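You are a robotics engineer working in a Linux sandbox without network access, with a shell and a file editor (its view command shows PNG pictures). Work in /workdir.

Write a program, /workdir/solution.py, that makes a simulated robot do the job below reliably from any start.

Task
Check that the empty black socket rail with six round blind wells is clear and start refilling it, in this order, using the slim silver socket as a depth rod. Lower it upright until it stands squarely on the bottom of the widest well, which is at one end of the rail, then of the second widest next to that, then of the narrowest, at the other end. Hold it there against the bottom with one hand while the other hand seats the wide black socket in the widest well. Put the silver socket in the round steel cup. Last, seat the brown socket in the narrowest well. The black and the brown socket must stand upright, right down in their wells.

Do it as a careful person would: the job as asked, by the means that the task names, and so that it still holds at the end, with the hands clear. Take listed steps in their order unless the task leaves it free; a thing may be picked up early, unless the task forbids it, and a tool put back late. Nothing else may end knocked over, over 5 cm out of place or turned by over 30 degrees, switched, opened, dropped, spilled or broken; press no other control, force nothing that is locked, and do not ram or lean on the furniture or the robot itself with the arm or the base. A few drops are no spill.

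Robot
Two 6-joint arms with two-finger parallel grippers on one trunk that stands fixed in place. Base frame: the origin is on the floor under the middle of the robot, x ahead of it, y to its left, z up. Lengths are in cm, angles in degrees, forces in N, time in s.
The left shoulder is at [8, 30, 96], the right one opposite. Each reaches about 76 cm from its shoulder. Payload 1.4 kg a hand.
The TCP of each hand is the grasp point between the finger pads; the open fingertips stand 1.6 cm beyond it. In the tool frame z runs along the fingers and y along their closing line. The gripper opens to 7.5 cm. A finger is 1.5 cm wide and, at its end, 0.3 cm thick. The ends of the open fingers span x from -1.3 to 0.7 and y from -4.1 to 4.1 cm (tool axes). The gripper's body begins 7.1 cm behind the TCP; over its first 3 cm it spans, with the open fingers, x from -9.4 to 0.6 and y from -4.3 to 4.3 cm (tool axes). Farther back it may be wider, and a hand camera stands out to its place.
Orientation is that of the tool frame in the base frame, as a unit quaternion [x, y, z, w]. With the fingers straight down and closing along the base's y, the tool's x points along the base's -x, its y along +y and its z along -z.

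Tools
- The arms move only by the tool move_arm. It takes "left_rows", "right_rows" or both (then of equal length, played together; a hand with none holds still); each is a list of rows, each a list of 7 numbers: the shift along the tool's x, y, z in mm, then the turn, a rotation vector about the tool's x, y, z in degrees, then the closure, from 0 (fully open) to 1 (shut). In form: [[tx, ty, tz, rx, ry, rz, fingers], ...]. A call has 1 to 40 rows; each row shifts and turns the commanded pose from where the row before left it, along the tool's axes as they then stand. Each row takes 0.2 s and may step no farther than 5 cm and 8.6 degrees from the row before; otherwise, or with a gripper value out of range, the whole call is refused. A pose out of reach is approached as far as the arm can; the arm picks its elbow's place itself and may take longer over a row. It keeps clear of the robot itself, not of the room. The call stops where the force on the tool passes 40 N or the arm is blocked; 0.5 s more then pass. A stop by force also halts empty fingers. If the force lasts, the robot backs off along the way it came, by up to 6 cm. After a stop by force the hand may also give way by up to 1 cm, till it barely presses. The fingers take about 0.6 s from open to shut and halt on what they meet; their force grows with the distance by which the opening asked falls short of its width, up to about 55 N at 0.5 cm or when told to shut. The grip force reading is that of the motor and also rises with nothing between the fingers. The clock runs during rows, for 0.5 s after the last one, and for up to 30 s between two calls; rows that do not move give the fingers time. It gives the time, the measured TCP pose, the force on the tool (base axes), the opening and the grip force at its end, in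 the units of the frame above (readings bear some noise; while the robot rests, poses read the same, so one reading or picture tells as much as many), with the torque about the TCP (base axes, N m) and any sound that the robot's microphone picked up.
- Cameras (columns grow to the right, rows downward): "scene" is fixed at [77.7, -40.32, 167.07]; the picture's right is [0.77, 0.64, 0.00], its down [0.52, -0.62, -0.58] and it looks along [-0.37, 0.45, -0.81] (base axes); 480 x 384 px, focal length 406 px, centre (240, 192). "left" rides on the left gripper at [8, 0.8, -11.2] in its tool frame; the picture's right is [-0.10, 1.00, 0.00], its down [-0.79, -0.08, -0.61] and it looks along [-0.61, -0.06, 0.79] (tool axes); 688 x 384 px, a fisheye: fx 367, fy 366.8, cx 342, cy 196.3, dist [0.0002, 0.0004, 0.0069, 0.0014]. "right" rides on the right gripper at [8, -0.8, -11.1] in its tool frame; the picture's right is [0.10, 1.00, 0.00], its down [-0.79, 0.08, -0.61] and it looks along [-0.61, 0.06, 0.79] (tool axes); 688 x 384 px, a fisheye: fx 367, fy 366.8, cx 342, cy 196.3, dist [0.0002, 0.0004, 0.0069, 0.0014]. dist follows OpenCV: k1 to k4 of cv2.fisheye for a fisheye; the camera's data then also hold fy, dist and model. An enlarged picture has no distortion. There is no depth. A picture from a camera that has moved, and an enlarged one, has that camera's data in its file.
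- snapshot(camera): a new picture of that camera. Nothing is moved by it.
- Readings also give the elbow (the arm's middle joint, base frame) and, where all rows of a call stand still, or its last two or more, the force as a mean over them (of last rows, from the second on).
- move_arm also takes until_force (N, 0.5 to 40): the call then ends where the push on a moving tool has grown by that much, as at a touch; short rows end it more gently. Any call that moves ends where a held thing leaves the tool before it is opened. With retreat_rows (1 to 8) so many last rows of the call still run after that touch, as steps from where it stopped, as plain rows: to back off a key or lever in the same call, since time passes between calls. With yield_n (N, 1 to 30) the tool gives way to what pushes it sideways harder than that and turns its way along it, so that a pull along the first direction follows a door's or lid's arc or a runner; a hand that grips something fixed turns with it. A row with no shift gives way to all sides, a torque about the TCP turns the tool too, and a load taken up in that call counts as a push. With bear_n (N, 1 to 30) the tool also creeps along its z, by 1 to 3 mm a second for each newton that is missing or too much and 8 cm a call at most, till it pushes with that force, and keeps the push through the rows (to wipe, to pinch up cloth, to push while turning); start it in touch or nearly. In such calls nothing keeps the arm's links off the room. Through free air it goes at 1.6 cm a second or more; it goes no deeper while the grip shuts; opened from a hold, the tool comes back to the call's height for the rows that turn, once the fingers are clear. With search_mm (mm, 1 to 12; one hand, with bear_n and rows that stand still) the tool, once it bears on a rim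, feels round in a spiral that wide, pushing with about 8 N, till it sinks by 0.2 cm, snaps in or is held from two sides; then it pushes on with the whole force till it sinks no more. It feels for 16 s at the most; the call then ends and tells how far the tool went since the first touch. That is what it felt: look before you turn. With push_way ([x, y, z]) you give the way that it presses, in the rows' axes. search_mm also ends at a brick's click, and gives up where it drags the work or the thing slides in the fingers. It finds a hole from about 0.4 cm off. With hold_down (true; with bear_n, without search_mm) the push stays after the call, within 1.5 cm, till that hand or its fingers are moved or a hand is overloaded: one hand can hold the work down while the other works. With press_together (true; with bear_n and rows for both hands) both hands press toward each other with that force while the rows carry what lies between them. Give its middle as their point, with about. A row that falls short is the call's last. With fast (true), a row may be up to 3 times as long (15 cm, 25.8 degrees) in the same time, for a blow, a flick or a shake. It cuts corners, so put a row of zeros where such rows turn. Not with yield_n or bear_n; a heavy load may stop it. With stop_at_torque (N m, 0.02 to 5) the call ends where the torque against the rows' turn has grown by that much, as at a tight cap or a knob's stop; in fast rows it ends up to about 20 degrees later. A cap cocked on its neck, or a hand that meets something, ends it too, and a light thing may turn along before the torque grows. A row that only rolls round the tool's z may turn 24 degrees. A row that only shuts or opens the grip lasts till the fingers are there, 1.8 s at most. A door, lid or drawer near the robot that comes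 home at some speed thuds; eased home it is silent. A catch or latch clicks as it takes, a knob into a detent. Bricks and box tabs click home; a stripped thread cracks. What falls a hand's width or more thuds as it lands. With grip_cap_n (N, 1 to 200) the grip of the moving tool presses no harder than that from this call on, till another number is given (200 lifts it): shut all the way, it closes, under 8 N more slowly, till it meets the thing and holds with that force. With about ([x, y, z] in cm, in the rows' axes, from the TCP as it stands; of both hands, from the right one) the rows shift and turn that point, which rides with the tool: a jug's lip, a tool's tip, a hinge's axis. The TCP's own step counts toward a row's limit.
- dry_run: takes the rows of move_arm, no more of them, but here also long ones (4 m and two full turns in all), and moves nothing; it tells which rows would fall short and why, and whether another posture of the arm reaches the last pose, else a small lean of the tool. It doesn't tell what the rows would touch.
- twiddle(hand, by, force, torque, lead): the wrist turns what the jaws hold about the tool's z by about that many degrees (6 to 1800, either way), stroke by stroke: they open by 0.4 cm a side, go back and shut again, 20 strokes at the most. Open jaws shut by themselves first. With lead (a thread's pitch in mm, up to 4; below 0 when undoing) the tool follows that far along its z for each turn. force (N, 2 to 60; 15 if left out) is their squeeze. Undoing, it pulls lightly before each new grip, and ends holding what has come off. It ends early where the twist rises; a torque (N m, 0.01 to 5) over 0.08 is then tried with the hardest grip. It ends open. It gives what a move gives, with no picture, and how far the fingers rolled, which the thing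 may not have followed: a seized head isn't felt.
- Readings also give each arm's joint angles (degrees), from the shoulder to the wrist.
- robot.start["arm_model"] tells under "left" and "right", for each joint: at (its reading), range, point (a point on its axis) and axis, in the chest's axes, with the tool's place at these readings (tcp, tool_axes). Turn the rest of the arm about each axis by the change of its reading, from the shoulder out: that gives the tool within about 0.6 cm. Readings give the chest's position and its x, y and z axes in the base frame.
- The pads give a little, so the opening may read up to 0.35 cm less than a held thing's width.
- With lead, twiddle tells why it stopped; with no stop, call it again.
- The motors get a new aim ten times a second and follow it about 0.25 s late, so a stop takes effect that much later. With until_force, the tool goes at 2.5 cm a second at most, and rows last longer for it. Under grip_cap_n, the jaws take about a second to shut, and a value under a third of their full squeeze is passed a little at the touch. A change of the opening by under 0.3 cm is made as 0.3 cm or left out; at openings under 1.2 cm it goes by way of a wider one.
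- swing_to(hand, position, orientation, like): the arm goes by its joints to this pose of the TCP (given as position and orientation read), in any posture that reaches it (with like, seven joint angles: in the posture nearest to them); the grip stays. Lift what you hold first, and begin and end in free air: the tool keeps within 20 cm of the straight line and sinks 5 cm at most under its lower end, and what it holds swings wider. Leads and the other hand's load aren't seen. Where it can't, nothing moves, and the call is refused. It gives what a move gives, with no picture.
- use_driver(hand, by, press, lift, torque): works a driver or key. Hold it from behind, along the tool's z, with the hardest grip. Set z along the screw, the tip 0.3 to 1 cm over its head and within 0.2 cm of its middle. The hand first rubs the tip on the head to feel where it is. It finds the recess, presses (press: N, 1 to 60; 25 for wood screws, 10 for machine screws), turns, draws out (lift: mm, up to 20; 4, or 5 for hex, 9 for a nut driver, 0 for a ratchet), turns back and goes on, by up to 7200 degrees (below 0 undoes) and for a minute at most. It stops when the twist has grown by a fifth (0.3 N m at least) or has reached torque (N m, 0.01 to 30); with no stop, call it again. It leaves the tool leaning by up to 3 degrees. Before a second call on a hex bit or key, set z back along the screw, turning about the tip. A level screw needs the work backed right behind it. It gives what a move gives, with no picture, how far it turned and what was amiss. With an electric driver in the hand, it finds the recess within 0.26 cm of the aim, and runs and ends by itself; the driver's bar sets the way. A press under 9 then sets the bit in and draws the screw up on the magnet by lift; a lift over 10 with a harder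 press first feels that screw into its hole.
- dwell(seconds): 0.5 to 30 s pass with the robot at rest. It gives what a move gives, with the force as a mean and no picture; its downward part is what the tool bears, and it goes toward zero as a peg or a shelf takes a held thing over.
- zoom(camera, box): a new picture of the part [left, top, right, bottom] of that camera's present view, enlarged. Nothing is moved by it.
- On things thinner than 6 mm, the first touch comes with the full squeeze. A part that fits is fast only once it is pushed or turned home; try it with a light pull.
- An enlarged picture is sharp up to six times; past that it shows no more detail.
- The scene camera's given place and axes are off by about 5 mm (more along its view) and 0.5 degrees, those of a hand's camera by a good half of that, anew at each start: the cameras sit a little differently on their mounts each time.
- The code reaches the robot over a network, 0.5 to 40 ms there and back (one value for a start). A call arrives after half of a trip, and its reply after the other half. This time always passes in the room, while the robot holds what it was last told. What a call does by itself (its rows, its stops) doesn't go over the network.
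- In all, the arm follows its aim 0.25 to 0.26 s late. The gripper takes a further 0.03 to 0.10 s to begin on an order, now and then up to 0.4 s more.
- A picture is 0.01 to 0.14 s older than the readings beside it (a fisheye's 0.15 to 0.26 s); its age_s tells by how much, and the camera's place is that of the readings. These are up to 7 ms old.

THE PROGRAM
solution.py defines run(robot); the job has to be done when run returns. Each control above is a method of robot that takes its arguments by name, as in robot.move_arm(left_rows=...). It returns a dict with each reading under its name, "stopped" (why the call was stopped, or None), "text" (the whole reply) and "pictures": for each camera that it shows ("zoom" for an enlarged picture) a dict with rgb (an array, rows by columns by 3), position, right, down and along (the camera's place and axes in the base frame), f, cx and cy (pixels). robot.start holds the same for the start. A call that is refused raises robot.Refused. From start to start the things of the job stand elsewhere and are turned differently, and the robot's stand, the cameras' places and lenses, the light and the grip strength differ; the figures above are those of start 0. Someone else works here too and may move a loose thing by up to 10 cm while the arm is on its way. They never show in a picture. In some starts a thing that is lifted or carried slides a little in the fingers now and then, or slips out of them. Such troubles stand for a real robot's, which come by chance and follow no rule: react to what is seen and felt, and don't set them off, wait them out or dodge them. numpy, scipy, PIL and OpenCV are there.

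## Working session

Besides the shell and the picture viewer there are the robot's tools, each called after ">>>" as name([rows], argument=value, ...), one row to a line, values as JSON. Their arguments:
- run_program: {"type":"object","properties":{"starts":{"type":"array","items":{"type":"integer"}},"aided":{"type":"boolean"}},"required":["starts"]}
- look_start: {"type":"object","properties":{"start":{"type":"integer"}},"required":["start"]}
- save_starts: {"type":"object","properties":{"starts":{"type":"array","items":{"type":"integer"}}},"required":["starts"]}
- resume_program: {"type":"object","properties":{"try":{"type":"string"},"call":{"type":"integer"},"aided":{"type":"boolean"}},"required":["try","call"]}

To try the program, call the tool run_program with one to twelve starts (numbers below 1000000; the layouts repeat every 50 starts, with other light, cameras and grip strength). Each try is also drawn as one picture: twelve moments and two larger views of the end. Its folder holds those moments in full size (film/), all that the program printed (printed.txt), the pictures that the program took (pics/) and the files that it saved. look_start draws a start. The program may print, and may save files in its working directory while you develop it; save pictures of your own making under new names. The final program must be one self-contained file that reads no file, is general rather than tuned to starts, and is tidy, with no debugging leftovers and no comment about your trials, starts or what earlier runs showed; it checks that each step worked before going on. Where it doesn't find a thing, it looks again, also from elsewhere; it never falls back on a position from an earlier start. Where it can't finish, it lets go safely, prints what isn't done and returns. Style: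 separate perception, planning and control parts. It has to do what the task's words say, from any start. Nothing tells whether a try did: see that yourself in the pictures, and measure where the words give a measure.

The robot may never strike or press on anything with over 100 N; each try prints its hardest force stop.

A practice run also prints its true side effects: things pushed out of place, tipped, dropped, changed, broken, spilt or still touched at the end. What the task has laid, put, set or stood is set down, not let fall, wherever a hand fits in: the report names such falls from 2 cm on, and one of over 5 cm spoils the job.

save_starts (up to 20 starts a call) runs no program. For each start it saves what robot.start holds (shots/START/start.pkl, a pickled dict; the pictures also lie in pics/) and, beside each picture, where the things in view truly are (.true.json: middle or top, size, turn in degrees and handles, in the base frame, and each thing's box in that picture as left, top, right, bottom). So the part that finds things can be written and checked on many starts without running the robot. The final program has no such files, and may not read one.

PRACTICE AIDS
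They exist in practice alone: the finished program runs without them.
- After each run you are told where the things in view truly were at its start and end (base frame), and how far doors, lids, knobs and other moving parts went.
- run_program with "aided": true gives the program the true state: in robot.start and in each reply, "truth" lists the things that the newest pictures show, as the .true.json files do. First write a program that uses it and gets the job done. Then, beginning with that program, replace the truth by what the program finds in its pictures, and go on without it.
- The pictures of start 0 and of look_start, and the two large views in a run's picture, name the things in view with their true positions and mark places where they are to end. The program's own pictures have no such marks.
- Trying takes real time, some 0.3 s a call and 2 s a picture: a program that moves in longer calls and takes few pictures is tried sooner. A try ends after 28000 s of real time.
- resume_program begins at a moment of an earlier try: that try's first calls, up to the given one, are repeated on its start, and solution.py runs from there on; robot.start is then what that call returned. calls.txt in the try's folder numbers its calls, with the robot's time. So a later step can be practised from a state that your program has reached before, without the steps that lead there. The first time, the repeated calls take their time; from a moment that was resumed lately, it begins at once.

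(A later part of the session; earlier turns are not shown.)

```bash
cd /workdir && wc -l src/*.py && cat src/00_head.py src/10_geometry.py src/20_shapes.py src/30_view.py
```

```text
   25 src/00_head.py
   89 src/10_geometry.py
  154 src/20_shapes.py
  206 src/30_view.py
   58 src/40_camera.py
  184 src/50_plan.py
  125 src/60_arm.py
  264 src/70_hand.py
  111 src/80_job.py
 1216 total
"""Sound three wells of the socket rail with the silver socket, then seat two sockets.

The arms are soft and their readings are a centimetre or two off, so all fine work is done
by eye. Each thing has a model of its edges, which is fitted to enlarged pictures. The scene
camera finds the things; a hand's camera then tells where that hand, and the socket in it,
truly are in relation to them. Touch is felt as a hand that stops following its command.

Lengths are in cm, in the base frame unless another is named.
"""
from collections import namedtuple
from itertools import product

import cv2
import numpy as np
from scipy.ndimage import gaussian_filter1d
from scipy.spatial.transform import Rotation

BENCH = 86.0                              # height of the bench top
WORK_AREA = ((28, 88), (-46, 42))         # the part of it that is searched, in x and y


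class Mishap(Exception):
    """A step did not work out; it may be tried again."""


# ======================================================================
# Geometry
# ======================================================================

UP = np.array([0.0, 0.0, 1.0])
LEVEL = np.array([1.0, 1.0, 0.0])


def unit(v):
    return np.asarray(v, float) / (np.linalg.norm(v) + 1e-12)


def turn(v):
    """Rotation matrix of a rotation vector (radians)."""
    return cv2.Rodrigues(np.asarray(v, float))[0]


def yaw(degrees):
    return turn(np.radians(degrees) * UP)


def turn_vector(R):
    return Rotation.from_matrix(R).as_rotvec()


def turn_onto(a, b):
    """The least rotation that takes direction a to direction b."""
    axis = np.cross(unit(a), unit(b))
    return turn(unit(axis) * np.arctan2(np.linalg.norm(axis), unit(a) @ unit(b)))


def degrees_between(a, b):
    return np.degrees(np.arccos(np.clip(unit(a) @ unit(b), -1, 1)))


class Pose:
    """A rigid placement; `a @ b` composes poses or carries points."""

    def __init__(self, p=(0, 0, 0), R=np.eye(3)):
        self.p, self.R = np.array(p, float), np.array(R, float)

    def __matmul__(self, other):
        if isinstance(other, Pose):
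            return Pose(self.R @ other.p + self.p, self.R @ other.R)
        return np.asarray(other, float) @ self.R.T + self.p

    @property
    def axis(self):
        return self.R[:, 2]

    @property
    def lean(self):
        return degrees_between(self.axis, UP)

    def inverse(self):
        return Pose(-self.R.T @ self.p, self.R.T)

    def shifted(self, by):
        return Pose(self.p + by, self.R)

    def turned(self, R, about):
        return Pose(about + R @ (self.p - about), R @ self.R)

    def towards(self, other, share):
        swing = turn_vector(other.R @ self.R.T)
        return Pose(self.p + share * (other.p - self.p), turn(share * swing) @ self.R)

    def gap(self, other):
        """Distance (cm) and angle (degrees) to another pose."""
        return (np.linalg.norm(other.p - self.p),
                np.degrees(np.linalg.norm(turn_vector(other.R @ self.R.T))))


def spread(shift, angle, axes=np.eye(3)):
    """Covariance of a pose from standard deviations (cm, degrees) along `axes`."""
    deviation = np.r_[np.broadcast_to(shift, 3), np.radians(np.broadcast_to(angle, 3))]
    frame = np.kron(np.eye(2), axes)
    return frame @ np.diag(deviation ** 2) @ frame.T


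def circle(radius, height, count=16):
    angle = np.linspace(0, 2 * np.pi, count, endpoint=False)
    return np.c_[radius * np.cos(angle), radius * np.sin(angle), np.full(count, height)]


def grid(*axes):
    return np.array(list(product(*axes)), float)


# ======================================================================
# Perception: what the things look like
# ======================================================================
# A shape's frame lies in the middle of its foot, z up. edges(eye) samples the edges seen
# from `eye`, one row each: place, direction, outward side, sign and weight. Sign 1 means
# that the outward side is the brighter one, 0 that it may be either.

def straight(a, b, outward, count, sign, weight):
    a, b = np.asarray(a, float), np.asarray(b, float)
    share = (np.arange(count)[:, None] + 0.5) / count
    return np.hstack([a + share * (b - a),
                      np.tile(np.r_[unit(b - a), outward, sign, weight], (count, 1))])


def curved(centre, radius, bearing, half_angle, outward, count, sign, weight):
    """Samples of a level arc; `outward` None is away from its centre."""
    angle = bearing + half_angle * (2 * np.arange(count) + 1 - count) / count
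    radial = np.c_[np.cos(angle), np.sin(angle), 0 * angle]
    outward = radial if outward is None else np.tile(outward, (count, 1))
    return np.hstack([centre + radius * radial, np.cross(UP, radial), outward,
                      np.tile([sign, weight], (count, 1))])


def flanks(eye, radius, low, high, count, sign, weight):
    """The two straight outlines of an upright cylinder."""
    bearing = np.arctan2(eye[1], eye[0])
    half = np.arccos(min(1.0, radius / np.hypot(*eye[:2])))
    sides = [np.array([np.cos(a), np.sin(a), 0]) for a in (bearing - half, bearing + half)]
    return np.vstack([straight(radius * s + low * UP, radius * s + high * UP, s, count, sign, weight)
                      for s in sides])


class Socket:
    """A socket: a dark bore in its top, a band round its middle and a groove near its foot."""

    grain = 0.1          # finest detail that a search for it uses
    yaws = (0,)

    def __init__(self, name, radius, height, bore, groove, dark, bite):
        self.name, self.radius, self.height = name, radius, height
        self.bore, self.groove, self.sign = bore, groove, int(dark)
        self.bite = bite     # how far the fingers reach down from its top
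        self.tops = circle(radius, height)
        self.corners = np.vstack([self.tops, circle(radius, 0)])

    def edges(self, eye):
        near = np.arctan2(eye[1], eye[0])
        far = near + np.pi
        r, h = self.radius, self.height

        def arc(height, radius, bearing, outward, sign, weight):
            return curved(height * UP, radius, bearing, 1.25, outward, 16, sign, weight)

        rows = [flanks(eye, r, 0.1, h - 0.15, 28, self.sign, 1),
                arc(0.0, r - 0.015, near if eye[2] > 0 else far, -UP, self.sign, 1),
                arc(h - 0.02, r - 0.06, far if eye[2] > h else near, UP, self.sign, 1),
                arc(h - 0.09, r, near, UP, 0, 0.6),
                arc(h / 2 + 0.05, r, near, UP, 0, 0.5),
                arc(h / 2 - 0.09, r, near, UP, 0, 0.5),
                arc(self.groove + 0.04, r, near, UP, 1, 0.5),
                arc(self.groove - 0.04, r, near, -UP, 1, 0.5)]
        if eye[2] - h > 0.2 * np.hypot(*eye[:2]):
            rows.append(curved((h - 0.08) * UP, self.bore, near, np.pi, None, 24, 1,
                               0.5 if self.sign else 1.5))
        return np.vstack(rows)


class Rail:
    """The rail; its x runs from the narrowest well to the widest."""

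    name = "socket rail"
    grain = 0.25
    yaws = range(0, 360, 6)
    FLOOR, RIM = 0.4, 2.23
    WELLS = ((8.008, 1.709), (4.365, 1.584), (0.917, 1.522),
             (-2.401, 1.459), (-5.527, 1.334), (-8.465, 1.275))     # place along it, radius
    corners = grid((-10.05, 10.05), (-2.05, 2.05), (0, RIM))
    tops = grid(np.linspace(-10, 10, 21), (-2, 0, 2), (RIM,))

    def bottom(self, well):
        return np.array([self.WELLS[well][0], 0, self.FLOOR])

    def edges(self, eye):
        signs = np.array([(1, 1, 1), (-1, 1, 1), (-1, -1, 1), (1, -1, 1)])
        faces = np.array([(0, 1, 0), (-1, 0, 0), (0, -1, 0), (1, 0, 0)])
        top, foot = signs * (10.044, 2.032, 2.111), signs * (9.935, 1.977, -0.05)
        facing = np.sum(faces * (eye - top), 1) > 0
        rows = [curved(np.array([along, 0, self.RIM]), radius, 0, np.pi, None, 32, 1, 0.7)
                for along, radius in self.WELLS]
        for k, face in enumerate(faces):
            ends, long = [k, (k + 1) % 4], k % 2 == 0
            count = 60 if long else 12
            if facing[k]:
                rows.append(straight(*foot[ends], face - UP, count, 1, 0.6))
                rows.append(straight(*top[ends], face, count, 0, 0.5))
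            else:
                rows.append(straight(*top[ends], face + UP, count, 1, 1 if long else 0.2))
            if facing[k] != facing[k - 1]:
                rows.append(straight(top[k] - 1.6 * UP, top[k], face + faces[k - 1], 10, 1, 1.5))
        return np.vstack(rows)


class Cup:
    name = "steel cup"
    grain = 0.2
    yaws = (0,)
    FLOOR, RIM = 0.25, 5.0
    tops = circle(4.92, RIM, 60)
    corners = np.vstack([circle(5, 0), circle(5, RIM)])

    def edges(self, eye):
        near = np.arctan2(eye[1], eye[0])
        return np.vstack([curved(4.91 * UP, 4.99, near + np.pi, 1.45, None, 50, 1, 1),
                          curved(4.96 * UP, 4.844, near, 1.5, None, 50, 1, 1),
                          curved(0.03 * UP, 4.79, near, 1.1, -UP, 40, 0, 0.5),
                          flanks(eye, 4.96, 0.4, 4.7, 16, 0, 0.7)])


class Fingers:
    """The gripper, in the tool frame; edges() are those of the fully open fingers."""

    grain = 0.1
    OPEN = 7.5
    corners = grid((-3, 0.6), (-4.4, 4.4), (-1.5, 1.6))

    def edges(self, eye):
        rows = []
        for side in (-1, 1):
            inner, flip = np.array([0, side * self.OPEN / 2, 0]), np.array([1, side, 1])
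            for a, b, outward, count, weight in (
                    ((0.6, 0.3, 1.35), (0.6, 0.63, -0.5), (0, 1, 0), 20, 1),
                    ((-0.93, 0.03, 1.35), (-3.02, 0.03, -1.5), (0, -1, 0), 20, 1),
                    ((0.6, 0.08, 1.54), (0.6, 0.18, 1.54), (1, 0, 1), 3, 2)):
                rows.append(straight(inner + flip * a, inner + flip * b, flip * outward, count, 1, weight))
        return np.vstack(rows)

    @staticmethod
    def parts(width):
        """Corners of the convex parts that a hand's camera sees."""
        tip = [(0.6, 0, 1.6), (0.6, 0.27, 1.6), (-0.8, 0, 1.6),
               (0.6, 0, -0.8), (0.6, 0.7, -0.8), (-2.5, 0, -0.8)]
        root = tip[3:] + [(0.6, 0, -7), (0.6, 2.6, -4.5), (0.6, 2.6, -7), (-6.5, 0, -7)]
        fingers = [(np.array(part) + (0, width / 2, 0)) * (1, side, 1)
                   for part in (tip, root) for side in (-1, 1)]
        return fingers + [grid((-9.4, 0.6), (-4.5, 4.5), (-7.1, -10))]


SILVER = Socket("silver socket", 0.77, 5.0, 0.414, 0.95, dark=False, bite=2.1)
BLACK = Socket("black socket", 1.593, 3.0, 1.107, 0.5, dark=True, bite=1.9)
BROWN = Socket("brown socket", 1.15, 4.0, 0.726, 0.76, dark=True, bite=1.9)
RAIL, CUP, FINGERS = Rail(), Cup(), Fingers()
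WIDEST, SECOND, NARROWEST = 0, 1, 5


# ======================================================================
# Perception: fitting shapes to pictures
# ======================================================================

Contour = namedtuple("Contour", "points pixels normals sign weight share")
Belief = namedtuple("Belief", "pose cov pivot")     # cov: of a shift, and a turn about pivot
Match = namedtuple("Match", "pose cov score share merit")

EVIDENCE = 150.0      # as how many independent edge points a whole outline counts
CONVINCING = 0.42     # least score at which a fit is believed


class View:
    """An undistorted picture, the place of its camera and what blocks its sight."""

    def __init__(self, picture, pose):
        self.pose, self.f, self.rgb = pose, picture["f"], picture["rgb"]
        self.centre = np.array([picture["cx"], picture["cy"]]) - 0.5
        self.gray = self.rgb.mean(2, dtype=np.float32)
        self.size = np.array(self.gray.shape[::-1])
        self.blocked_beyond = np.full(self.gray.shape, np.inf, np.float32)
        self.pyramid = {}

    def project(self, points):
        local = self.pose.inverse() @ points
        depth = np.maximum(local[..., 2], 0.1)
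        return self.centre + self.f * local[..., :2] / depth[..., None], depth

    def pixels_per_cm(self, point):
        return self.f / self.project(point)[1]

    def sees(self, points):
        pixels, depth = self.project(points)
        seen = (pixels > 4).all(1) & (pixels < self.size - 5).all(1) & (depth > 1)
        column, row = pixels[seen].round().astype(int).T
        seen[seen] = depth[seen] < self.blocked_beyond[row, column]
        return seen

    def onto_bench(self, pose):
        """The pose slid along the line of sight until it stands on the bench."""
        sight = pose.p - self.pose.p
        return pose.shifted(sight * (BENCH - pose.p[2]) / sight[2])

    def block(self, corners, depth=None):
        """Mark the hull of `corners` as hiding all that lies beyond `depth`."""
        pixels, depths = self.project(corners)
        if depths.min() < 1:
            return
        hull = cv2.convexHull(np.clip(pixels, -9000, 9000).round().astype(np.int32))
        mask = cv2.fillConvexPoly(np.zeros(self.gray.shape, np.uint8), hull, 1)
        cv2.polylines(mask, [hull], True, 1, int(4 + 0.1 * self.f / depths.mean()))
        depth = depths.mean() if depth is None else depth
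        self.blocked_beyond[mask > 0] = np.minimum(self.blocked_beyond[mask > 0], depth)

    def contour(self, shape, pose, floor=None):
        """A shape's edge samples in the picture; with `floor`, only those seen above it."""
        rows = shape.edges(pose.inverse() @ self.pose.p)
        points = pose @ rows[:, :3]
        pixels = self.project(points)[0]
        along, outward = (self.project(points + 0.01 * rows[:, k:k + 3] @ pose.R.T)[0] - pixels
                          for k in (3, 6))
        normals = along[:, ::-1] * [-1, 1] / (np.linalg.norm(along, axis=1)[:, None] + 1e-12)
        normals[np.sum(normals * outward, 1) < 0] *= -1
        keep = np.ones(len(rows), bool) if floor is None else self.sees(points) & (points[:, 2] > floor)
        weight = rows[keep, 10] / rows[:, 10].sum()
        return Contour(points[keep], pixels[keep], normals[keep], rows[keep, 9], weight, weight.sum())

    def slopes(self, step):
        """Edge directions, with and without sign, in a copy `step` times smaller."""
        if step not in self.pyramid:
            small = cv2.resize(np.log(self.gray + 20), None, fx=1 / step, fy=1 / step,
                               interpolation=cv2.INTER_AREA)
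            small = cv2.GaussianBlur(small, (0, 0), 0.9)
            x, y = cv2.Sobel(small, -1, 1, 0) / 8, cv2.Sobel(small, -1, 0, 1) / 8
            x, y = np.array([x, y]) / (np.hypot(x, y) + 0.015)
            free = cv2.resize(np.float32(self.blocked_beyond > 0), small.shape[::-1])
            self.pyramid[step] = np.dstack([x, y, x * x - y * y, 2 * x * y]) * free[..., None]
        return self.pyramid[step]

    def edges_near(self, contour, reach):
        """Offsets along each sample's normal, and strengths, of its four best edges."""
        steps = np.arange(-reach - 4, reach + 5)
        sideways = contour.normals[:, ::-1] * [1, -1]
        across = contour.pixels[:, None] + contour.normals[:, None] * steps[:, None]
        strip = np.mean([cv2.remap(self.gray, np.float32(across + k * sideways[:, None]), None,
                                   cv2.INTER_LINEAR, borderMode=cv2.BORDER_REPLICATE)
                         for k in range(-3, 4)], 0)
        level = gaussian_filter1d(strip, 1.0, axis=1)[:, 4:-4]
        slope = gaussian_filter1d(strip, 1.0, axis=1, order=1)
        slope = np.where(contour.sign[:, None] == 0, abs(slope), slope)
        before, here, after = slope[:, 3:-5], slope[:, 4:-4], slope[:, 5:-3]
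        peak = (here > before) & (here >= after) & (here > 0)
        bend = np.minimum(before - 2 * here + after, -1e-6)
        offsets = steps[4:-4] + peak * 0.5 * (before - after) / bend
        contrast = peak * here / (0.7 + 0.012 * level)
        best = np.argsort(-contrast, axis=1)[:, :4]
        contrast = np.take_along_axis(contrast, best, 1)
        strength = contrast ** 2 / (1 + contrast ** 2) * (0.7 + 0.15 * np.log1p(contrast))
        return np.take_along_axis(offsets, best, 1), strength

    def sensitivity(self, contour, pivot):
        """Pixels along each normal per unit of shift, and of turn about `pivot`."""
        depth = self.project(contour.points)[1]
        radial = np.sum(contour.normals * (contour.pixels - self.centre), 1)
        per_shift = np.c_[self.f * contour.normals, -radial] / depth[:, None] @ self.pose.R.T
        return np.hstack([per_shift, np.cross(contour.points - pivot, per_shift)])


def slide(view, shape, pose, radius):
    """Slide a shape's outline over the picture; returns the best response and pose near by."""
    scale = view.pixels_per_cm(pose.p)
    step = 2 ** max(0, round(2 * np.log2(shape.grain * scale)) / 2)
    field, contour = view.slopes(step), view.contour(shape, pose)
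    cells = np.round((contour.pixels + 0.5) / step - 0.5).astype(int)
    first, size, room = cells.min(0), np.ptp(cells, axis=0) + 1, int(radius * scale / step) + 1
    if size.max() > 600:
        return 0.0, pose
    x, y = contour.normals.T
    plain = 1 - 0.7 * contour.sign
    stencil = np.zeros((size[1], size[0], 4), np.float32)
    np.add.at(stencil, tuple((cells - first).T[::-1]), contour.weight[:, None] * np.c_[
        x * contour.sign, y * contour.sign, (x * x - y * y) * plain, 2 * x * y * plain])
    patch = cv2.warpAffine(field, np.c_[np.eye(2), room - first], tuple(map(int, size + 2 * room)),
                           flags=cv2.INTER_NEAREST)
    _, response, _, spot = cv2.minMaxLoc(cv2.matchTemplate(patch, stencil, cv2.TM_CCORR))
    return response, pose.shifted(view.pose.R[:, :2] @ (np.array(spot) - room) * step / scale)


def refine(view, shape, belief, pose, floor=-np.inf, trials=32):
    """Draw a shape's edges from `pose` onto those of the picture, within what `belief` allows."""
    prior = np.linalg.inv(belief.cov)
    random = np.random.default_rng(0)
    scale = view.pixels_per_cm(pose.p)
    noise = 0.6 + 0.008 * scale
    for reach in (int(4 + 3 * shape.grain * scale), int(4 + 0.1 * scale), int(3 + 0.03 * scale)):
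        contour = view.contour(shape, pose, floor)
        if contour.share < 0.12:
            return Match(pose, belief.cov, 0.0, 0.0, -np.inf)
        pivot = pose @ (belief.pose.inverse() @ belief.pivot)
        strayed = np.r_[pivot - belief.pivot, turn_vector(pose.R @ belief.pose.R.T)]
        offsets, strengths = view.edges_near(contour, reach)
        J = view.sensitivity(contour, pivot)
        scatter = np.linalg.inv((J.T * contour.weight) @ J / (reach / 2.5) ** 2 + prior)
        steps = random.standard_normal((trials, 6)) @ np.linalg.cholesky(scatter).T
        steps[0] = 0
        for width in np.geomspace(max(noise, reach / 4), noise, 7):
            closeness = 1 / (1 + ((offsets - (steps @ J.T)[..., None]) / width) ** 2)
            pick = (strengths * closeness).argmax(2)[..., None]
            trust = np.take_along_axis(strengths * closeness ** 2, pick, 2)[..., 0]
            trust *= EVIDENCE * contour.weight / width ** 2
            aims = np.take_along_axis(offsets[None], pick, 2)[..., 0]
            information = (J.T * trust[:, None]) @ J + prior
            steps = np.linalg.solve(information, ((trust * aims) @ J - prior @ strayed)[..., None])[..., 0]
        misses = offsets - (steps @ J.T)[..., None]
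        support = (strengths / (1 + (misses / noise) ** 2)).max(2) @ contour.weight
        merit = support - np.sum((steps + strayed) @ prior * (steps + strayed), 1) / EVIDENCE
        best = merit.argmax()
        pose = pose.turned(turn(steps[best, 3:]), pivot).shifted(steps[best, :3])
    return Match(pose, np.linalg.inv(information[best]), support[best] / contour.share,
                 contour.share, merit[best])


def locate(view, shape, belief, radius, floor=-np.inf):
    """The best fit of a shape within about `radius` of where it is believed to be."""
    samples = np.random.default_rng(0).standard_normal((16, 6)) @ np.linalg.cholesky(belief.cov).T
    sight = unit(belief.pose.p - view.pose.p)
    starts = []
    for sample in samples:
        guess = belief.pose.turned(turn(sample[3:]), belief.pose.p).shifted(sight * (sample[:3] @ sight))
        starts.append(slide(view, shape, guess, radius))
    starts = [belief.pose] + [pose for _, pose in sorted(starts, key=lambda start: -start[0])[:4]]
    return max((refine(view, shape, belief, pose, floor) for pose in starts), key=lambda m: m.merit)


def find(view, shape, doubt):
    """Search the work area for a shape; `doubt` is the covariance of the camera's own pose."""
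    spacing = 8 + 30 * (shape.grain - 0.1)
    spots = grid(*(np.arange(low + spacing / 2, high, spacing) for low, high in WORK_AREA), (BENCH,))
    pixels = view.project(spots)[0] / view.size
    spots = spots[(abs(pixels - 0.5) < 0.6).all(1)]
    hints = sorted((slide(view, shape, Pose(spot, yaw(angle)), 0.7 * spacing)
                    for spot in spots for angle in shape.yaws), key=lambda hint: -hint[0])
    matches = []
    for _, pose in hints[:8]:
        pose = view.onto_bench(pose)
        loose = doubt + spread((1, 1, 0.1), (0.1, 0.1, 3))
        matches.append(locate(view, shape, Belief(pose, loose, pose.p), 1.0))
    best = max(matches, key=lambda match: match.merit, default=None)
    if best is None or best.score < CONVINCING + 0.1 or best.share < 0.5:
        return None
    place = view.onto_bench(best.pose)
    return Pose(place.p, turn_onto(place.axis, UP) @ place.R)


def clutter(view):
    """Tops of whatever may stand where the picture does not show bare bench."""
    spots = grid(*(np.arange(low - 6, high, 1.0) for low, high in WORK_AREA), (BENCH,))
    spots = spots[view.sees(spots)]
    column, row = view.project(spots)[0].round().astype(int).T
    colour = cv2.blur(view.rgb, (5, 5))[row, column] + 1.0
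    warmth, light = np.log(colour[:, 0] / colour[:, 2]), colour.sum(1)
    lit = light > np.median(light)
    odd = (abs(warmth - np.median(warmth[lit])) > 0.2) | (light < 0.3 * np.median(light[lit]))
    return spots[odd] + 3.5 * UP
```

```bash
cd /workdir && cat src/40_camera.py src/50_plan.py
```

```text
# ======================================================================
# Perception: taking pictures
# ======================================================================

SCENE_DOUBT = spread(0.8, 0.6)      # how well the scene camera's pose is known


def camera_pose(picture):
    axes = np.column_stack([picture["right"], picture["down"], picture["along"]])
    return Pose(picture["position"], Rotation.from_matrix(axes).as_matrix())


def scene_view(robot, tiles=4):
    """The scene camera's picture of the work area, put together from enlarged parts."""
    whole = robot.start["pictures"]["scene"]
    pose, (height, width) = camera_pose(whole), whole["rgb"].shape[:2]
    spots = grid(*(np.arange(low, high, 2.0) for low, high in WORK_AREA), (BENCH, BENCH + 5))
    size = np.array([width, height]) // tiles
    needed = {tuple(cell) for cell in (View(whole, pose).project(spots)[0] // size).astype(int)}
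    rgb = cv2.resize(whole["rgb"], None, fx=tiles, fy=tiles)
    for column, row in sorted(needed & set(product(range(tiles), repeat=2))):
        box = np.r_[size * (column, row), size * (column + 1, row + 1)].tolist()
        part = robot.zoom(camera="scene", box=box)["pictures"]["zoom"]["rgb"]
        rgb[row * height:(row + 1) * height, column * width:(column + 1) * width] = part
    return View({"rgb": rgb, **{key: tiles * whole[key] for key in ("f", "cx", "cy")}}, pose)


class HandCamera:
    """The fisheye camera on a hand; `mount` is its pose in the tool frame."""

    def __init__(self, robot, side, tool):
        self.robot, self.side = robot, side
        self.lens = robot.start["pictures"][side]
        self.mount = tool.inverse() @ camera_pose(self.lens)
        self.checked = False

    def view(self, tool, points, margin):
        """An enlarged picture that takes in `points` and `margin` cm round them."""
        pose = tool @ self.mount
        local = pose.inverse() @ points
        across = np.linalg.norm(local[:, :2], axis=1)[:, None] + 1e-9
        pixels = self.lens["f"] * local[:, :2] / across * np.arctan2(across, local[:, 2:])
        pixels += (self.lens["cx"], self.lens["cy"])
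        room = self.lens["f"] * margin / np.linalg.norm(local, axis=1).min()
        size = np.array(self.lens["rgb"].shape[1::-1])
        low = np.clip(pixels.min(0) - room, (100, 0), size - (160, 60))
        high = np.clip(pixels.max(0) + room, low + 60, size - (100, 0))
        reply = self.robot.zoom(camera=self.side, box=np.r_[low, high].astype(int).tolist())
        return View(reply["pictures"]["zoom"], pose)

    def check_mount(self):
        """Correct the mount by where the fully open fingers appear."""
        view = self.view(Pose(), FINGERS.corners, 0.6)
        match = locate(view, FINGERS, Belief(Pose(), spread(0.3, 0.3), np.zeros(3)), 0.8)
        if match.score > 0.6:
            self.mount, self.checked = match.pose.inverse() @ self.mount, True


# ======================================================================
# Planning
# ======================================================================

PINCH = np.array([0.1, 0.0, 1.2])       # where a socket's axis crosses the pads (tool frame)
FINGERTIP = np.array([0.6, 0.0, 1.6])   # the lowest corner of a tilted hand
PLAY = 2.4                              # how much wider than a socket the fingers open

Berth = namedtuple("Berth", "foot lean drop cost")   # a place to bring a socket to


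class World:
    """Where the things stand. A socket in a hand has no place."""

    def __init__(self):
        self.places = {}
        self.seated = {}                  # socket: its well
        self.clutter = np.empty((0, 3))   # tops of unknown things
        self.busy = np.empty((0, 3))      # tops of a hand that stays where it is

    def put(self, shape, pose):
        self.places[shape] = pose
        for socket, well in self.seated.items():
            self.places[socket] = Pose(self.bottom(well))

    def bottom(self, well):
        return self.places[RAIL] @ RAIL.bottom(well)

    def tops(self, without):
        return np.vstack([self.busy] + [pose @ shape.tops for shape, pose in self.places.items()
                                        if shape not in without])


class Reach:
    """How far an arm reaches, worked out from the places of its joints."""

    def __init__(self, start, side):
        model = start["arm_model"][side]
        chest = Pose(start["chest position"], np.transpose(start["chest axes"]))
        base, shoulder, _, elbow, knuckle, _, roll = np.array(model["point"])
        tool = Pose(model["tcp"], np.transpose(model["tool_axes"]))
        wrist = roll + tool.axis * ((model["point"][5] - roll) @ tool.axis)
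        self.base = chest @ (base * LEVEL + shoulder * UP)
        self.offset = np.linalg.norm((shoulder - base) * LEVEL)
        self.upper, self.fore, self.link = np.linalg.norm(
            [elbow - shoulder, knuckle - elbow, wrist - knuckle], axis=1)
        self.wrist = tool.inverse() @ wrist
        self.most_bend = (degrees_between(knuckle - elbow, tool.axis)
                          + model["range"][4][1] - model["at"][4])

    def outward(self, point):
        return unit((point - self.base) * LEVEL)

    def bearing(self, point):
        return np.degrees(np.arctan2(*self.outward(point)[1::-1]))

    def slack(self, pose):
        """About how many cm are to spare at this pose of the tool."""
        wrist = pose @ self.wrist
        plane = np.array([self.outward(wrist), UP])
        along = unit(plane @ pose.axis)
        out, up = plane @ (wrist - self.base) - self.link * along - (self.offset, 0)
        span = np.hypot(out, up)
        cosine = (self.fore ** 2 + span ** 2 - self.upper ** 2) / (2 * self.fore * span)
        bend = np.arctan2(up, out) - np.arccos(np.clip(cosine, -1, 1)) - np.arctan2(*along[::-1])
        return min(self.upper + self.fore - span, (self.most_bend - 5 - np.degrees(bend)) / 4)


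def tool_axes(heading, tilt):
    """Fingers tilted from straight down towards `heading`, closing along a level line."""
    return yaw(heading) @ turn([0, -np.radians(tilt), 0]) @ np.diag([-1.0, 1.0, -1.0])


def standoff(pose, height):
    """The pose raised by `height`; beyond the first few cm it also draws back."""
    return pose.shifted(height * UP + 0.6 * max(0, height - 3.5) * unit(pose.R[:, 0] * LEVEL))


def finger_balls(width):
    """Balls (x, y, z, radius in the tool frame) that fill out the fingers."""
    z = np.linspace(1.0, -6.0, 11)
    radius = np.interp(z, (-6, 1), (2.4, 0.6))
    return np.vstack([np.c_[0.6 - radius, side * (width / 2 + 0.25 * radius), z, radius]
                      for side in (-1, 1)])


BODY_BALLS = np.vstack([grid((-2.4, -6.5), (-2, 2), (-9.8,), (3.2,)),
                        grid((-4.4,), (0,), (-15, -21, -27), (5,)),
                        grid((5, 8.4), (-0.8, 0.8), (-11.8,), (1.9,))])


def clearance(pose, balls, tops):
    """Least gap between the balls and upright columns that end at `tops`."""
    gaps = (pose @ balls[:, :3])[:, None] - tops
    gaps[..., 2] = np.maximum(gaps[..., 2], 0)
    return np.min(np.linalg.norm(gaps, axis=2) - balls[:, 3:], initial=np.inf)


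class Planner:
    """Chooses poses for one hand that it can reach and that keep it clear of things."""

    SLANTS = (0, -12, 12, -25, 25, -40, 40)      # headings tried, from straight outward

    def __init__(self, reach, world, error):
        self.reach, self.world = reach, world
        self.to_reading = error.inverse()

    def cost(self, pose, width, tops):
        slack = self.reach.slack(pose.shifted(3 * UP) @ self.to_reading)
        if slack < 0.2:
            return np.inf
        balls = np.vstack([finger_balls(width), BODY_BALLS])
        centres = pose @ BODY_BALLS[:, :3]
        gap = min(clearance(pose, balls, tops), np.min(centres[:, 2] - BODY_BALLS[:, 3]) - BENCH - 0.5)
        if gap < 0:
            return np.inf
        unsure = clearance(pose, BODY_BALLS[-4:], self.world.clutter)
        return (0.3 * max(0, 3.2 - slack) ** 2 + 1.5 * max(0, 1.3 - gap) ** 2
                + 0.4 * np.clip(1 - unsure, 0, 2) ** 2)

    def holding(self, grip, berth, slant):
        """The tool pose that holds a socket, gripped at `grip`, in a berth."""
        R = tool_axes(self.reach.bearing(berth.foot) + slant, 30)
        lean = np.radians(berth.lean)
        axis = np.cos(lean) * UP - np.sin(lean) * self.reach.outward(berth.foot)
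        R = turn_onto(R @ grip.axis, axis) @ R
        return Pose(berth.foot - R @ grip.p, R)

    def delivery(self, socket, grip, berths):
        """Cost, berth and slant of the best way to bring a gripped socket to one of `berths`."""
        tops = self.world.tops(without=(socket, RAIL))
        best = (np.inf, None, 0)
        for berth, slant in product(berths, self.SLANTS):
            cost = berth.cost + 0.01 * abs(slant)
            if cost < best[0]:
                cost += self.cost(self.holding(grip, berth, slant), 2 * socket.radius + 1, tops)
                best = min(best, (cost, berth, slant), key=lambda option: option[0])
        return best

    def toll(self, socket, grip, errands):
        """Cost of bringing a gripped socket to one berth of each list in `errands`."""
        return sum(self.delivery(socket, grip, berths)[0] for berths in errands)

    def grasp(self, socket, place, errands):
        """Cost and tool pose of the best grasp of a standing socket that also serves `errands`."""
        tops = self.world.tops(without=(socket,))
        best = (np.inf, None)
        for shallow, tilt in product((0, 0.5), range(15, 64, 3)):
            options = []
            for slant in self.SLANTS:
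                R = tool_axes(self.reach.bearing(place.p) + slant, tilt)
                height = socket.height - socket.bite + shallow + (R @ (PINCH - FINGERTIP))[2]
                pose = Pose(place.p + height * UP - R @ PINCH, R)
                cost = self.cost(pose, 2 * socket.radius + PLAY, tops)
                options.append((cost + 0.01 * abs(slant) + 0.03 * abs(tilt - 24) + shallow, pose))
            cost, pose = min(options, key=lambda option: option[0])
            if cost < best[0]:
                cost += self.toll(socket, pose.inverse() @ place, errands)
                best = min(best, (cost, pose), key=lambda option: option[0])
        return best

    def in_well(self, well):
        return [Berth(self.world.bottom(well), 0, 0, 0)]

    def on_bench(self, socket, near):
        """Free spots on the bench round `near`."""
        def gap(spot, tops):
            return np.linalg.norm((tops - spot) * LEVEL, axis=1).min(initial=99)

        tops, steps = self.world.tops(without=(socket,)), np.arange(-9, 10, 3)
        berths = [Berth(spot, 0, 0, 0.1 * np.linalg.norm(spot - near) + max(0, 3 - gap(spot, self.world.clutter))
                        + 0.3 * max(0, 6 - gap(spot, tops)))
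                  for spot in near + grid(steps, steps, (0,)) if gap(spot, tops) > socket.radius + 1.5]
        return sorted(berths, key=lambda berth: berth.cost)

    def in_cup(self):
        """Upright on the cup's floor if that can be reached, else nearer, leaning or higher."""
        middle = self.world.places[CUP].p + CUP.FLOOR * UP
        berths = [Berth(middle - near * self.reach.outward(middle) + drop * UP, lean, drop,
                        0.15 * near + 0.06 * lean + (drop > 0) + drop ** 2)
                  for near, lean, drop in product((0, 1, 2, 2.8), (0, 10, 20, 30), (0, 0.7, 1.4, 2.2, 3))]
        return sorted(berths, key=lambda berth: berth.cost)
```

```bash
cd /workdir && cat src/60_arm.py src/80_job.py
```

```text
# ======================================================================
# Control: moving an arm
# ======================================================================

class Arm:
    """Steers one arm by its readings, corrected by what its camera has seen."""

    STEP = 0.35        # by how much the command sinks at a time when feeling for a touch
    SPLAY, NOD = 0.55, 1.2        # cm outward and degrees upward that a hand gives, per cm pressed
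    UNSEEN = spread(1.3, 3.0)     # how far the readings may be off

    def __init__(self, robot, side):
        self.robot, self.side = robot, side
        self.reach = Reach(robot.start, side)
        self.read(robot.start)
        self.axes = self.reading.R       # the commanded orientation, along which rows count
        self.closure = 0.0
        self.tip = PINCH                 # the point that is steered (tool frame)
        self.load = np.zeros(6)          # shift and turn of the command since the hand touched
        self.error, self.cov = Pose(), self.UNSEEN

    def read(self, reply):
        self.reading = Pose(reply[self.side + "_position"],
                            Rotation.from_quat(reply[self.side + "_orientation"]).as_matrix())
        self.width = reply[self.side + "_grip_width"]

    @property
    def pose(self):
        return self.reading @ self.error

    def correct(self, pose, cov):
        """Take `pose` as the true one, unless no reading could be that far off."""
        distance, angle = self.reading.gap(pose)
        if distance > 4 or angle > 11:
            raise Mishap(f"what the {self.side} hand sees does not fit its readings")
        self.error, self.cov = self.reading.inverse() @ pose, cov

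    def mistrust(self):
        self.error, self.cov = Pose().towards(self.error, 0.6), self.UNSEEN

    def play(self, rows):
        before = self.reading
        reply = self.robot.move_arm(**{self.side + "_rows": rows})
        self.read(reply)
        distance, angle = before.gap(self.reading)
        self.cov = self.cov + spread(min(1.2, 0.04 + 0.04 * distance + 0.02 * angle),
                                     min(2.5, 0.15 + 0.07 * distance + 0.05 * angle))
        if reply["stopped"] or Pose(R=self.axes).gap(Pose(R=self.reading.R))[1] > 8:
            self.axes = self.reading.R
        if reply["stopped"]:
            self.load = np.zeros(6)
            raise Mishap(f"the {self.side} arm stopped: {reply['stopped']}")

    def push(self, shift, swing=np.zeros(3)):
        """Shift the command's tip, and turn the command about it."""
        start = Pose(R=self.axes)
        end = start.turned(turn(swing), start @ self.tip).shifted(shift)
        distance, angle = start.gap(end)
        count = int(min(38, max(distance / 2.5, angle / 5) + 1))
        poses = [start.towards(end, k / count) for k in range(count + 1)]
        steps = [a.inverse() @ b for a, b in zip(poses, poses[1:])] + [Pose()] * 2
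        self.axes = end.R
        self.play([np.r_[10 * step.p, np.degrees(turn_vector(step.R)), self.closure].tolist()
                   for step in steps])

    def miss(self, goal):
        """Shift of the tip and turn that are still wanting to reach `goal`."""
        aim = goal @ self.error.inverse()
        return aim @ self.tip - self.reading @ self.tip, turn_vector(aim.R @ self.reading.R.T)

    def settle(self, goal, across=0.4, height=0.5, degrees=2.5, tries=5):
        """Go to `goal` and keep correcting until the hand is that near; tells whether it is."""
        self.ease()
        if self.reach.slack(goal @ self.error.inverse()) < -0.4:
            raise Mishap(f"the {self.side} hand can't reach that far")
        for attempt in range(tries + 1):
            shift, swing = self.miss(goal)
            distance, askew = np.linalg.norm(shift), np.degrees(np.linalg.norm(swing)) > degrees
            if np.hypot(*shift[:2]) < across and abs(shift[2]) < height and not askew:
                return True
            if attempt > 2 and distance > 2:
                raise Mishap(f"the {self.side} hand can't get where it should")
            if attempt < tries:
                far = distance > 1.2
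                rise = 1 if far else 0.7 if abs(shift[2]) > height / 2 else 0
                self.push(shift * (LEVEL * (1 if far else 0.85) + UP * rise),
                          swing * (1 if far or askew else 0.3))
        return False

    def sink(self, goal, press, touch=0.0, lowest=-1.5):
        """Go down the plumb line of `goal` until the hand bears on something or is `lowest` above it.

        It bears once the command has gone `press` cm on without it; that must be more while
        the hand is well above the height `touch` at which it should. Returns its height over `goal`.
        """
        outward = self.reach.outward(goal.p)
        brace = np.r_[-self.SPLAY * outward, np.radians(self.NOD) * np.cross(UP, outward)]
        shift, swing = self.miss(goal)
        while -shift[2] > lowest and -self.load[2] < press + 1.3 * (-shift[2] > touch + 0.45):
            step = np.r_[0.8 * shift * LEVEL - self.STEP * UP, 0.5 * swing]
            if self.load[2] and -shift[2] < 1.0:
                step = step * (0.4, 0.4, 1, 0.6, 0.6, 0.6) + self.STEP * brace
            self.push(step[:3], step[3:])
            before, (shift, swing) = shift[2], self.miss(goal)
            step[2] += max(0, shift[2] - before)
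            self.load = self.load + step if step[2] < -0.55 * self.STEP else np.zeros(6)
        return -shift[2]

    def ease(self):
        """Take the push off what the hand bears on."""
        load, self.load = self.load, np.zeros(6)
        if load.any():
            self.push(-load[:3], -load[3:])

    def rise(self, height):
        self.settle(self.pose.shifted(height * UP))

    def open(self, width):
        self.closure = float(np.clip(1 - width / FINGERS.OPEN, 0, 1))
        self.play([[0, 0, 0, 0, 0, 0, self.closure]] * 4)

    def wait(self, seconds):
        self.read(self.robot.dwell(seconds=seconds))


# ======================================================================
# The job
# ======================================================================

class Job:
    """The steps of the job, each tried again after a mishap and a new look round."""

    TRIES = 5

    def __init__(self, robot):
        self.robot, self.world = robot, World()
        self.hands = [Hand(robot, side, self.world) for side in ("left", "right")]
        self.filler, self.holder = self.hands
        self.loose = [RAIL, CUP, BLACK, BROWN, SILVER]      # things that have to be kept track of

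    # ----- looking round -----

    def viewpoints(self, hands):
        """Pictures of the work area, with the arms more and more out of the way."""
        yield scene_view(self.robot), SCENE_DOUBT
        for swing in (0, 50):
            for hand in hands:
                hand.park(swing)
            yield scene_view(self.robot), SCENE_DOUBT

    def look_round(self, hands, needed):
        """Find all loose things anew; keep looking until those `needed` have been seen."""
        unseen = [shape for shape in self.loose if all(hand.held is not shape for hand in self.hands)]
        for view, doubt in self.viewpoints(hands):
            for shape in list(unseen):
                place = find(view, shape, doubt)
                if place:
                    self.world.put(shape, place)
                    unseen.remove(shape)
            if not set(unseen) & set(needed):
                return view
        raise Mishap("not to be seen: " + ", ".join(shape.name for shape in unseen))

    # ----- steps -----

    def prepare(self):
        for hand in self.hands:
            hand.park()
            hand.camera.check_mount()
        view = self.look_round(self.hands, self.loose)
        for shape, place in self.world.places.items():
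            view.block(place @ shape.corners, 0)
        self.world.clutter = clutter(view)
        if self.world.bottom(WIDEST)[1] < self.world.bottom(NARROWEST)[1]:
            self.holder, self.filler = self.hands

    def sound(self, well):
        planner = self.filler.planner
        self.filler.fetch(SILVER, [planner.in_well(WIDEST), planner.in_well(SECOND)])
        self.filler.sound(well, 0.7)

    def holder_errands(self):
        return [self.holder.planner.in_well(NARROWEST), self.holder.planner.in_cup()]

    def hand_over(self):
        """Stand the silver socket where the other hand can take it."""
        if self.filler.held:
            berths = self.filler.planner.on_bench(SILVER, self.filler.source * (1, 0.5, 1))[:6]
            self.filler.stand([berth._replace(cost=berth.cost + min(20, self.holder.planner.grasp(
                SILVER, Pose(berth.foot), self.holder_errands())[0])) for berth in berths])
        self.filler.park()

    def hold(self):
        self.holder.fetch(SILVER, self.holder_errands())
        self.holder.sound(NARROWEST, 1.7)

    def seat(self, hand, socket, well):
        hand.fetch(socket, [hand.planner.in_well(well)])
        hand.seat(well)
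        self.loose.remove(socket)

    def put_away(self):
        self.holder.fetch(SILVER, [self.holder.planner.in_cup()])
        self.holder.put_in_cup()
        self.loose.remove(SILVER)

    def attempt(self, hand, needed, step, *arguments):
        for left in reversed(range(self.TRIES)):
            try:
                if left < self.TRIES - 1:
                    hand.back_off()
                    self.look_round([hand], needed)
                return step(*arguments)
            except Mishap as mishap:
                print(mishap)
                if not left:
                    raise

    def work(self):
        for hand in self.hands:
            hand.arm.rise(11)
        self.prepare()
        filler, holder = self.filler, self.holder
        self.attempt(filler, [SILVER, RAIL], self.sound, WIDEST)
        self.attempt(filler, [SILVER, RAIL], self.sound, SECOND)
        self.attempt(filler, [SILVER], self.hand_over)
        self.attempt(holder, [SILVER, RAIL], self.hold)
        self.attempt(filler, [BLACK], self.seat, filler, BLACK, WIDEST)
        filler.park()
        self.attempt(holder, [SILVER, CUP], self.put_away)
        self.attempt(holder, [BROWN, RAIL], self.seat, holder, BROWN, NARROWEST)
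        holder.park()


def run(robot):
    Job(robot).work()
```

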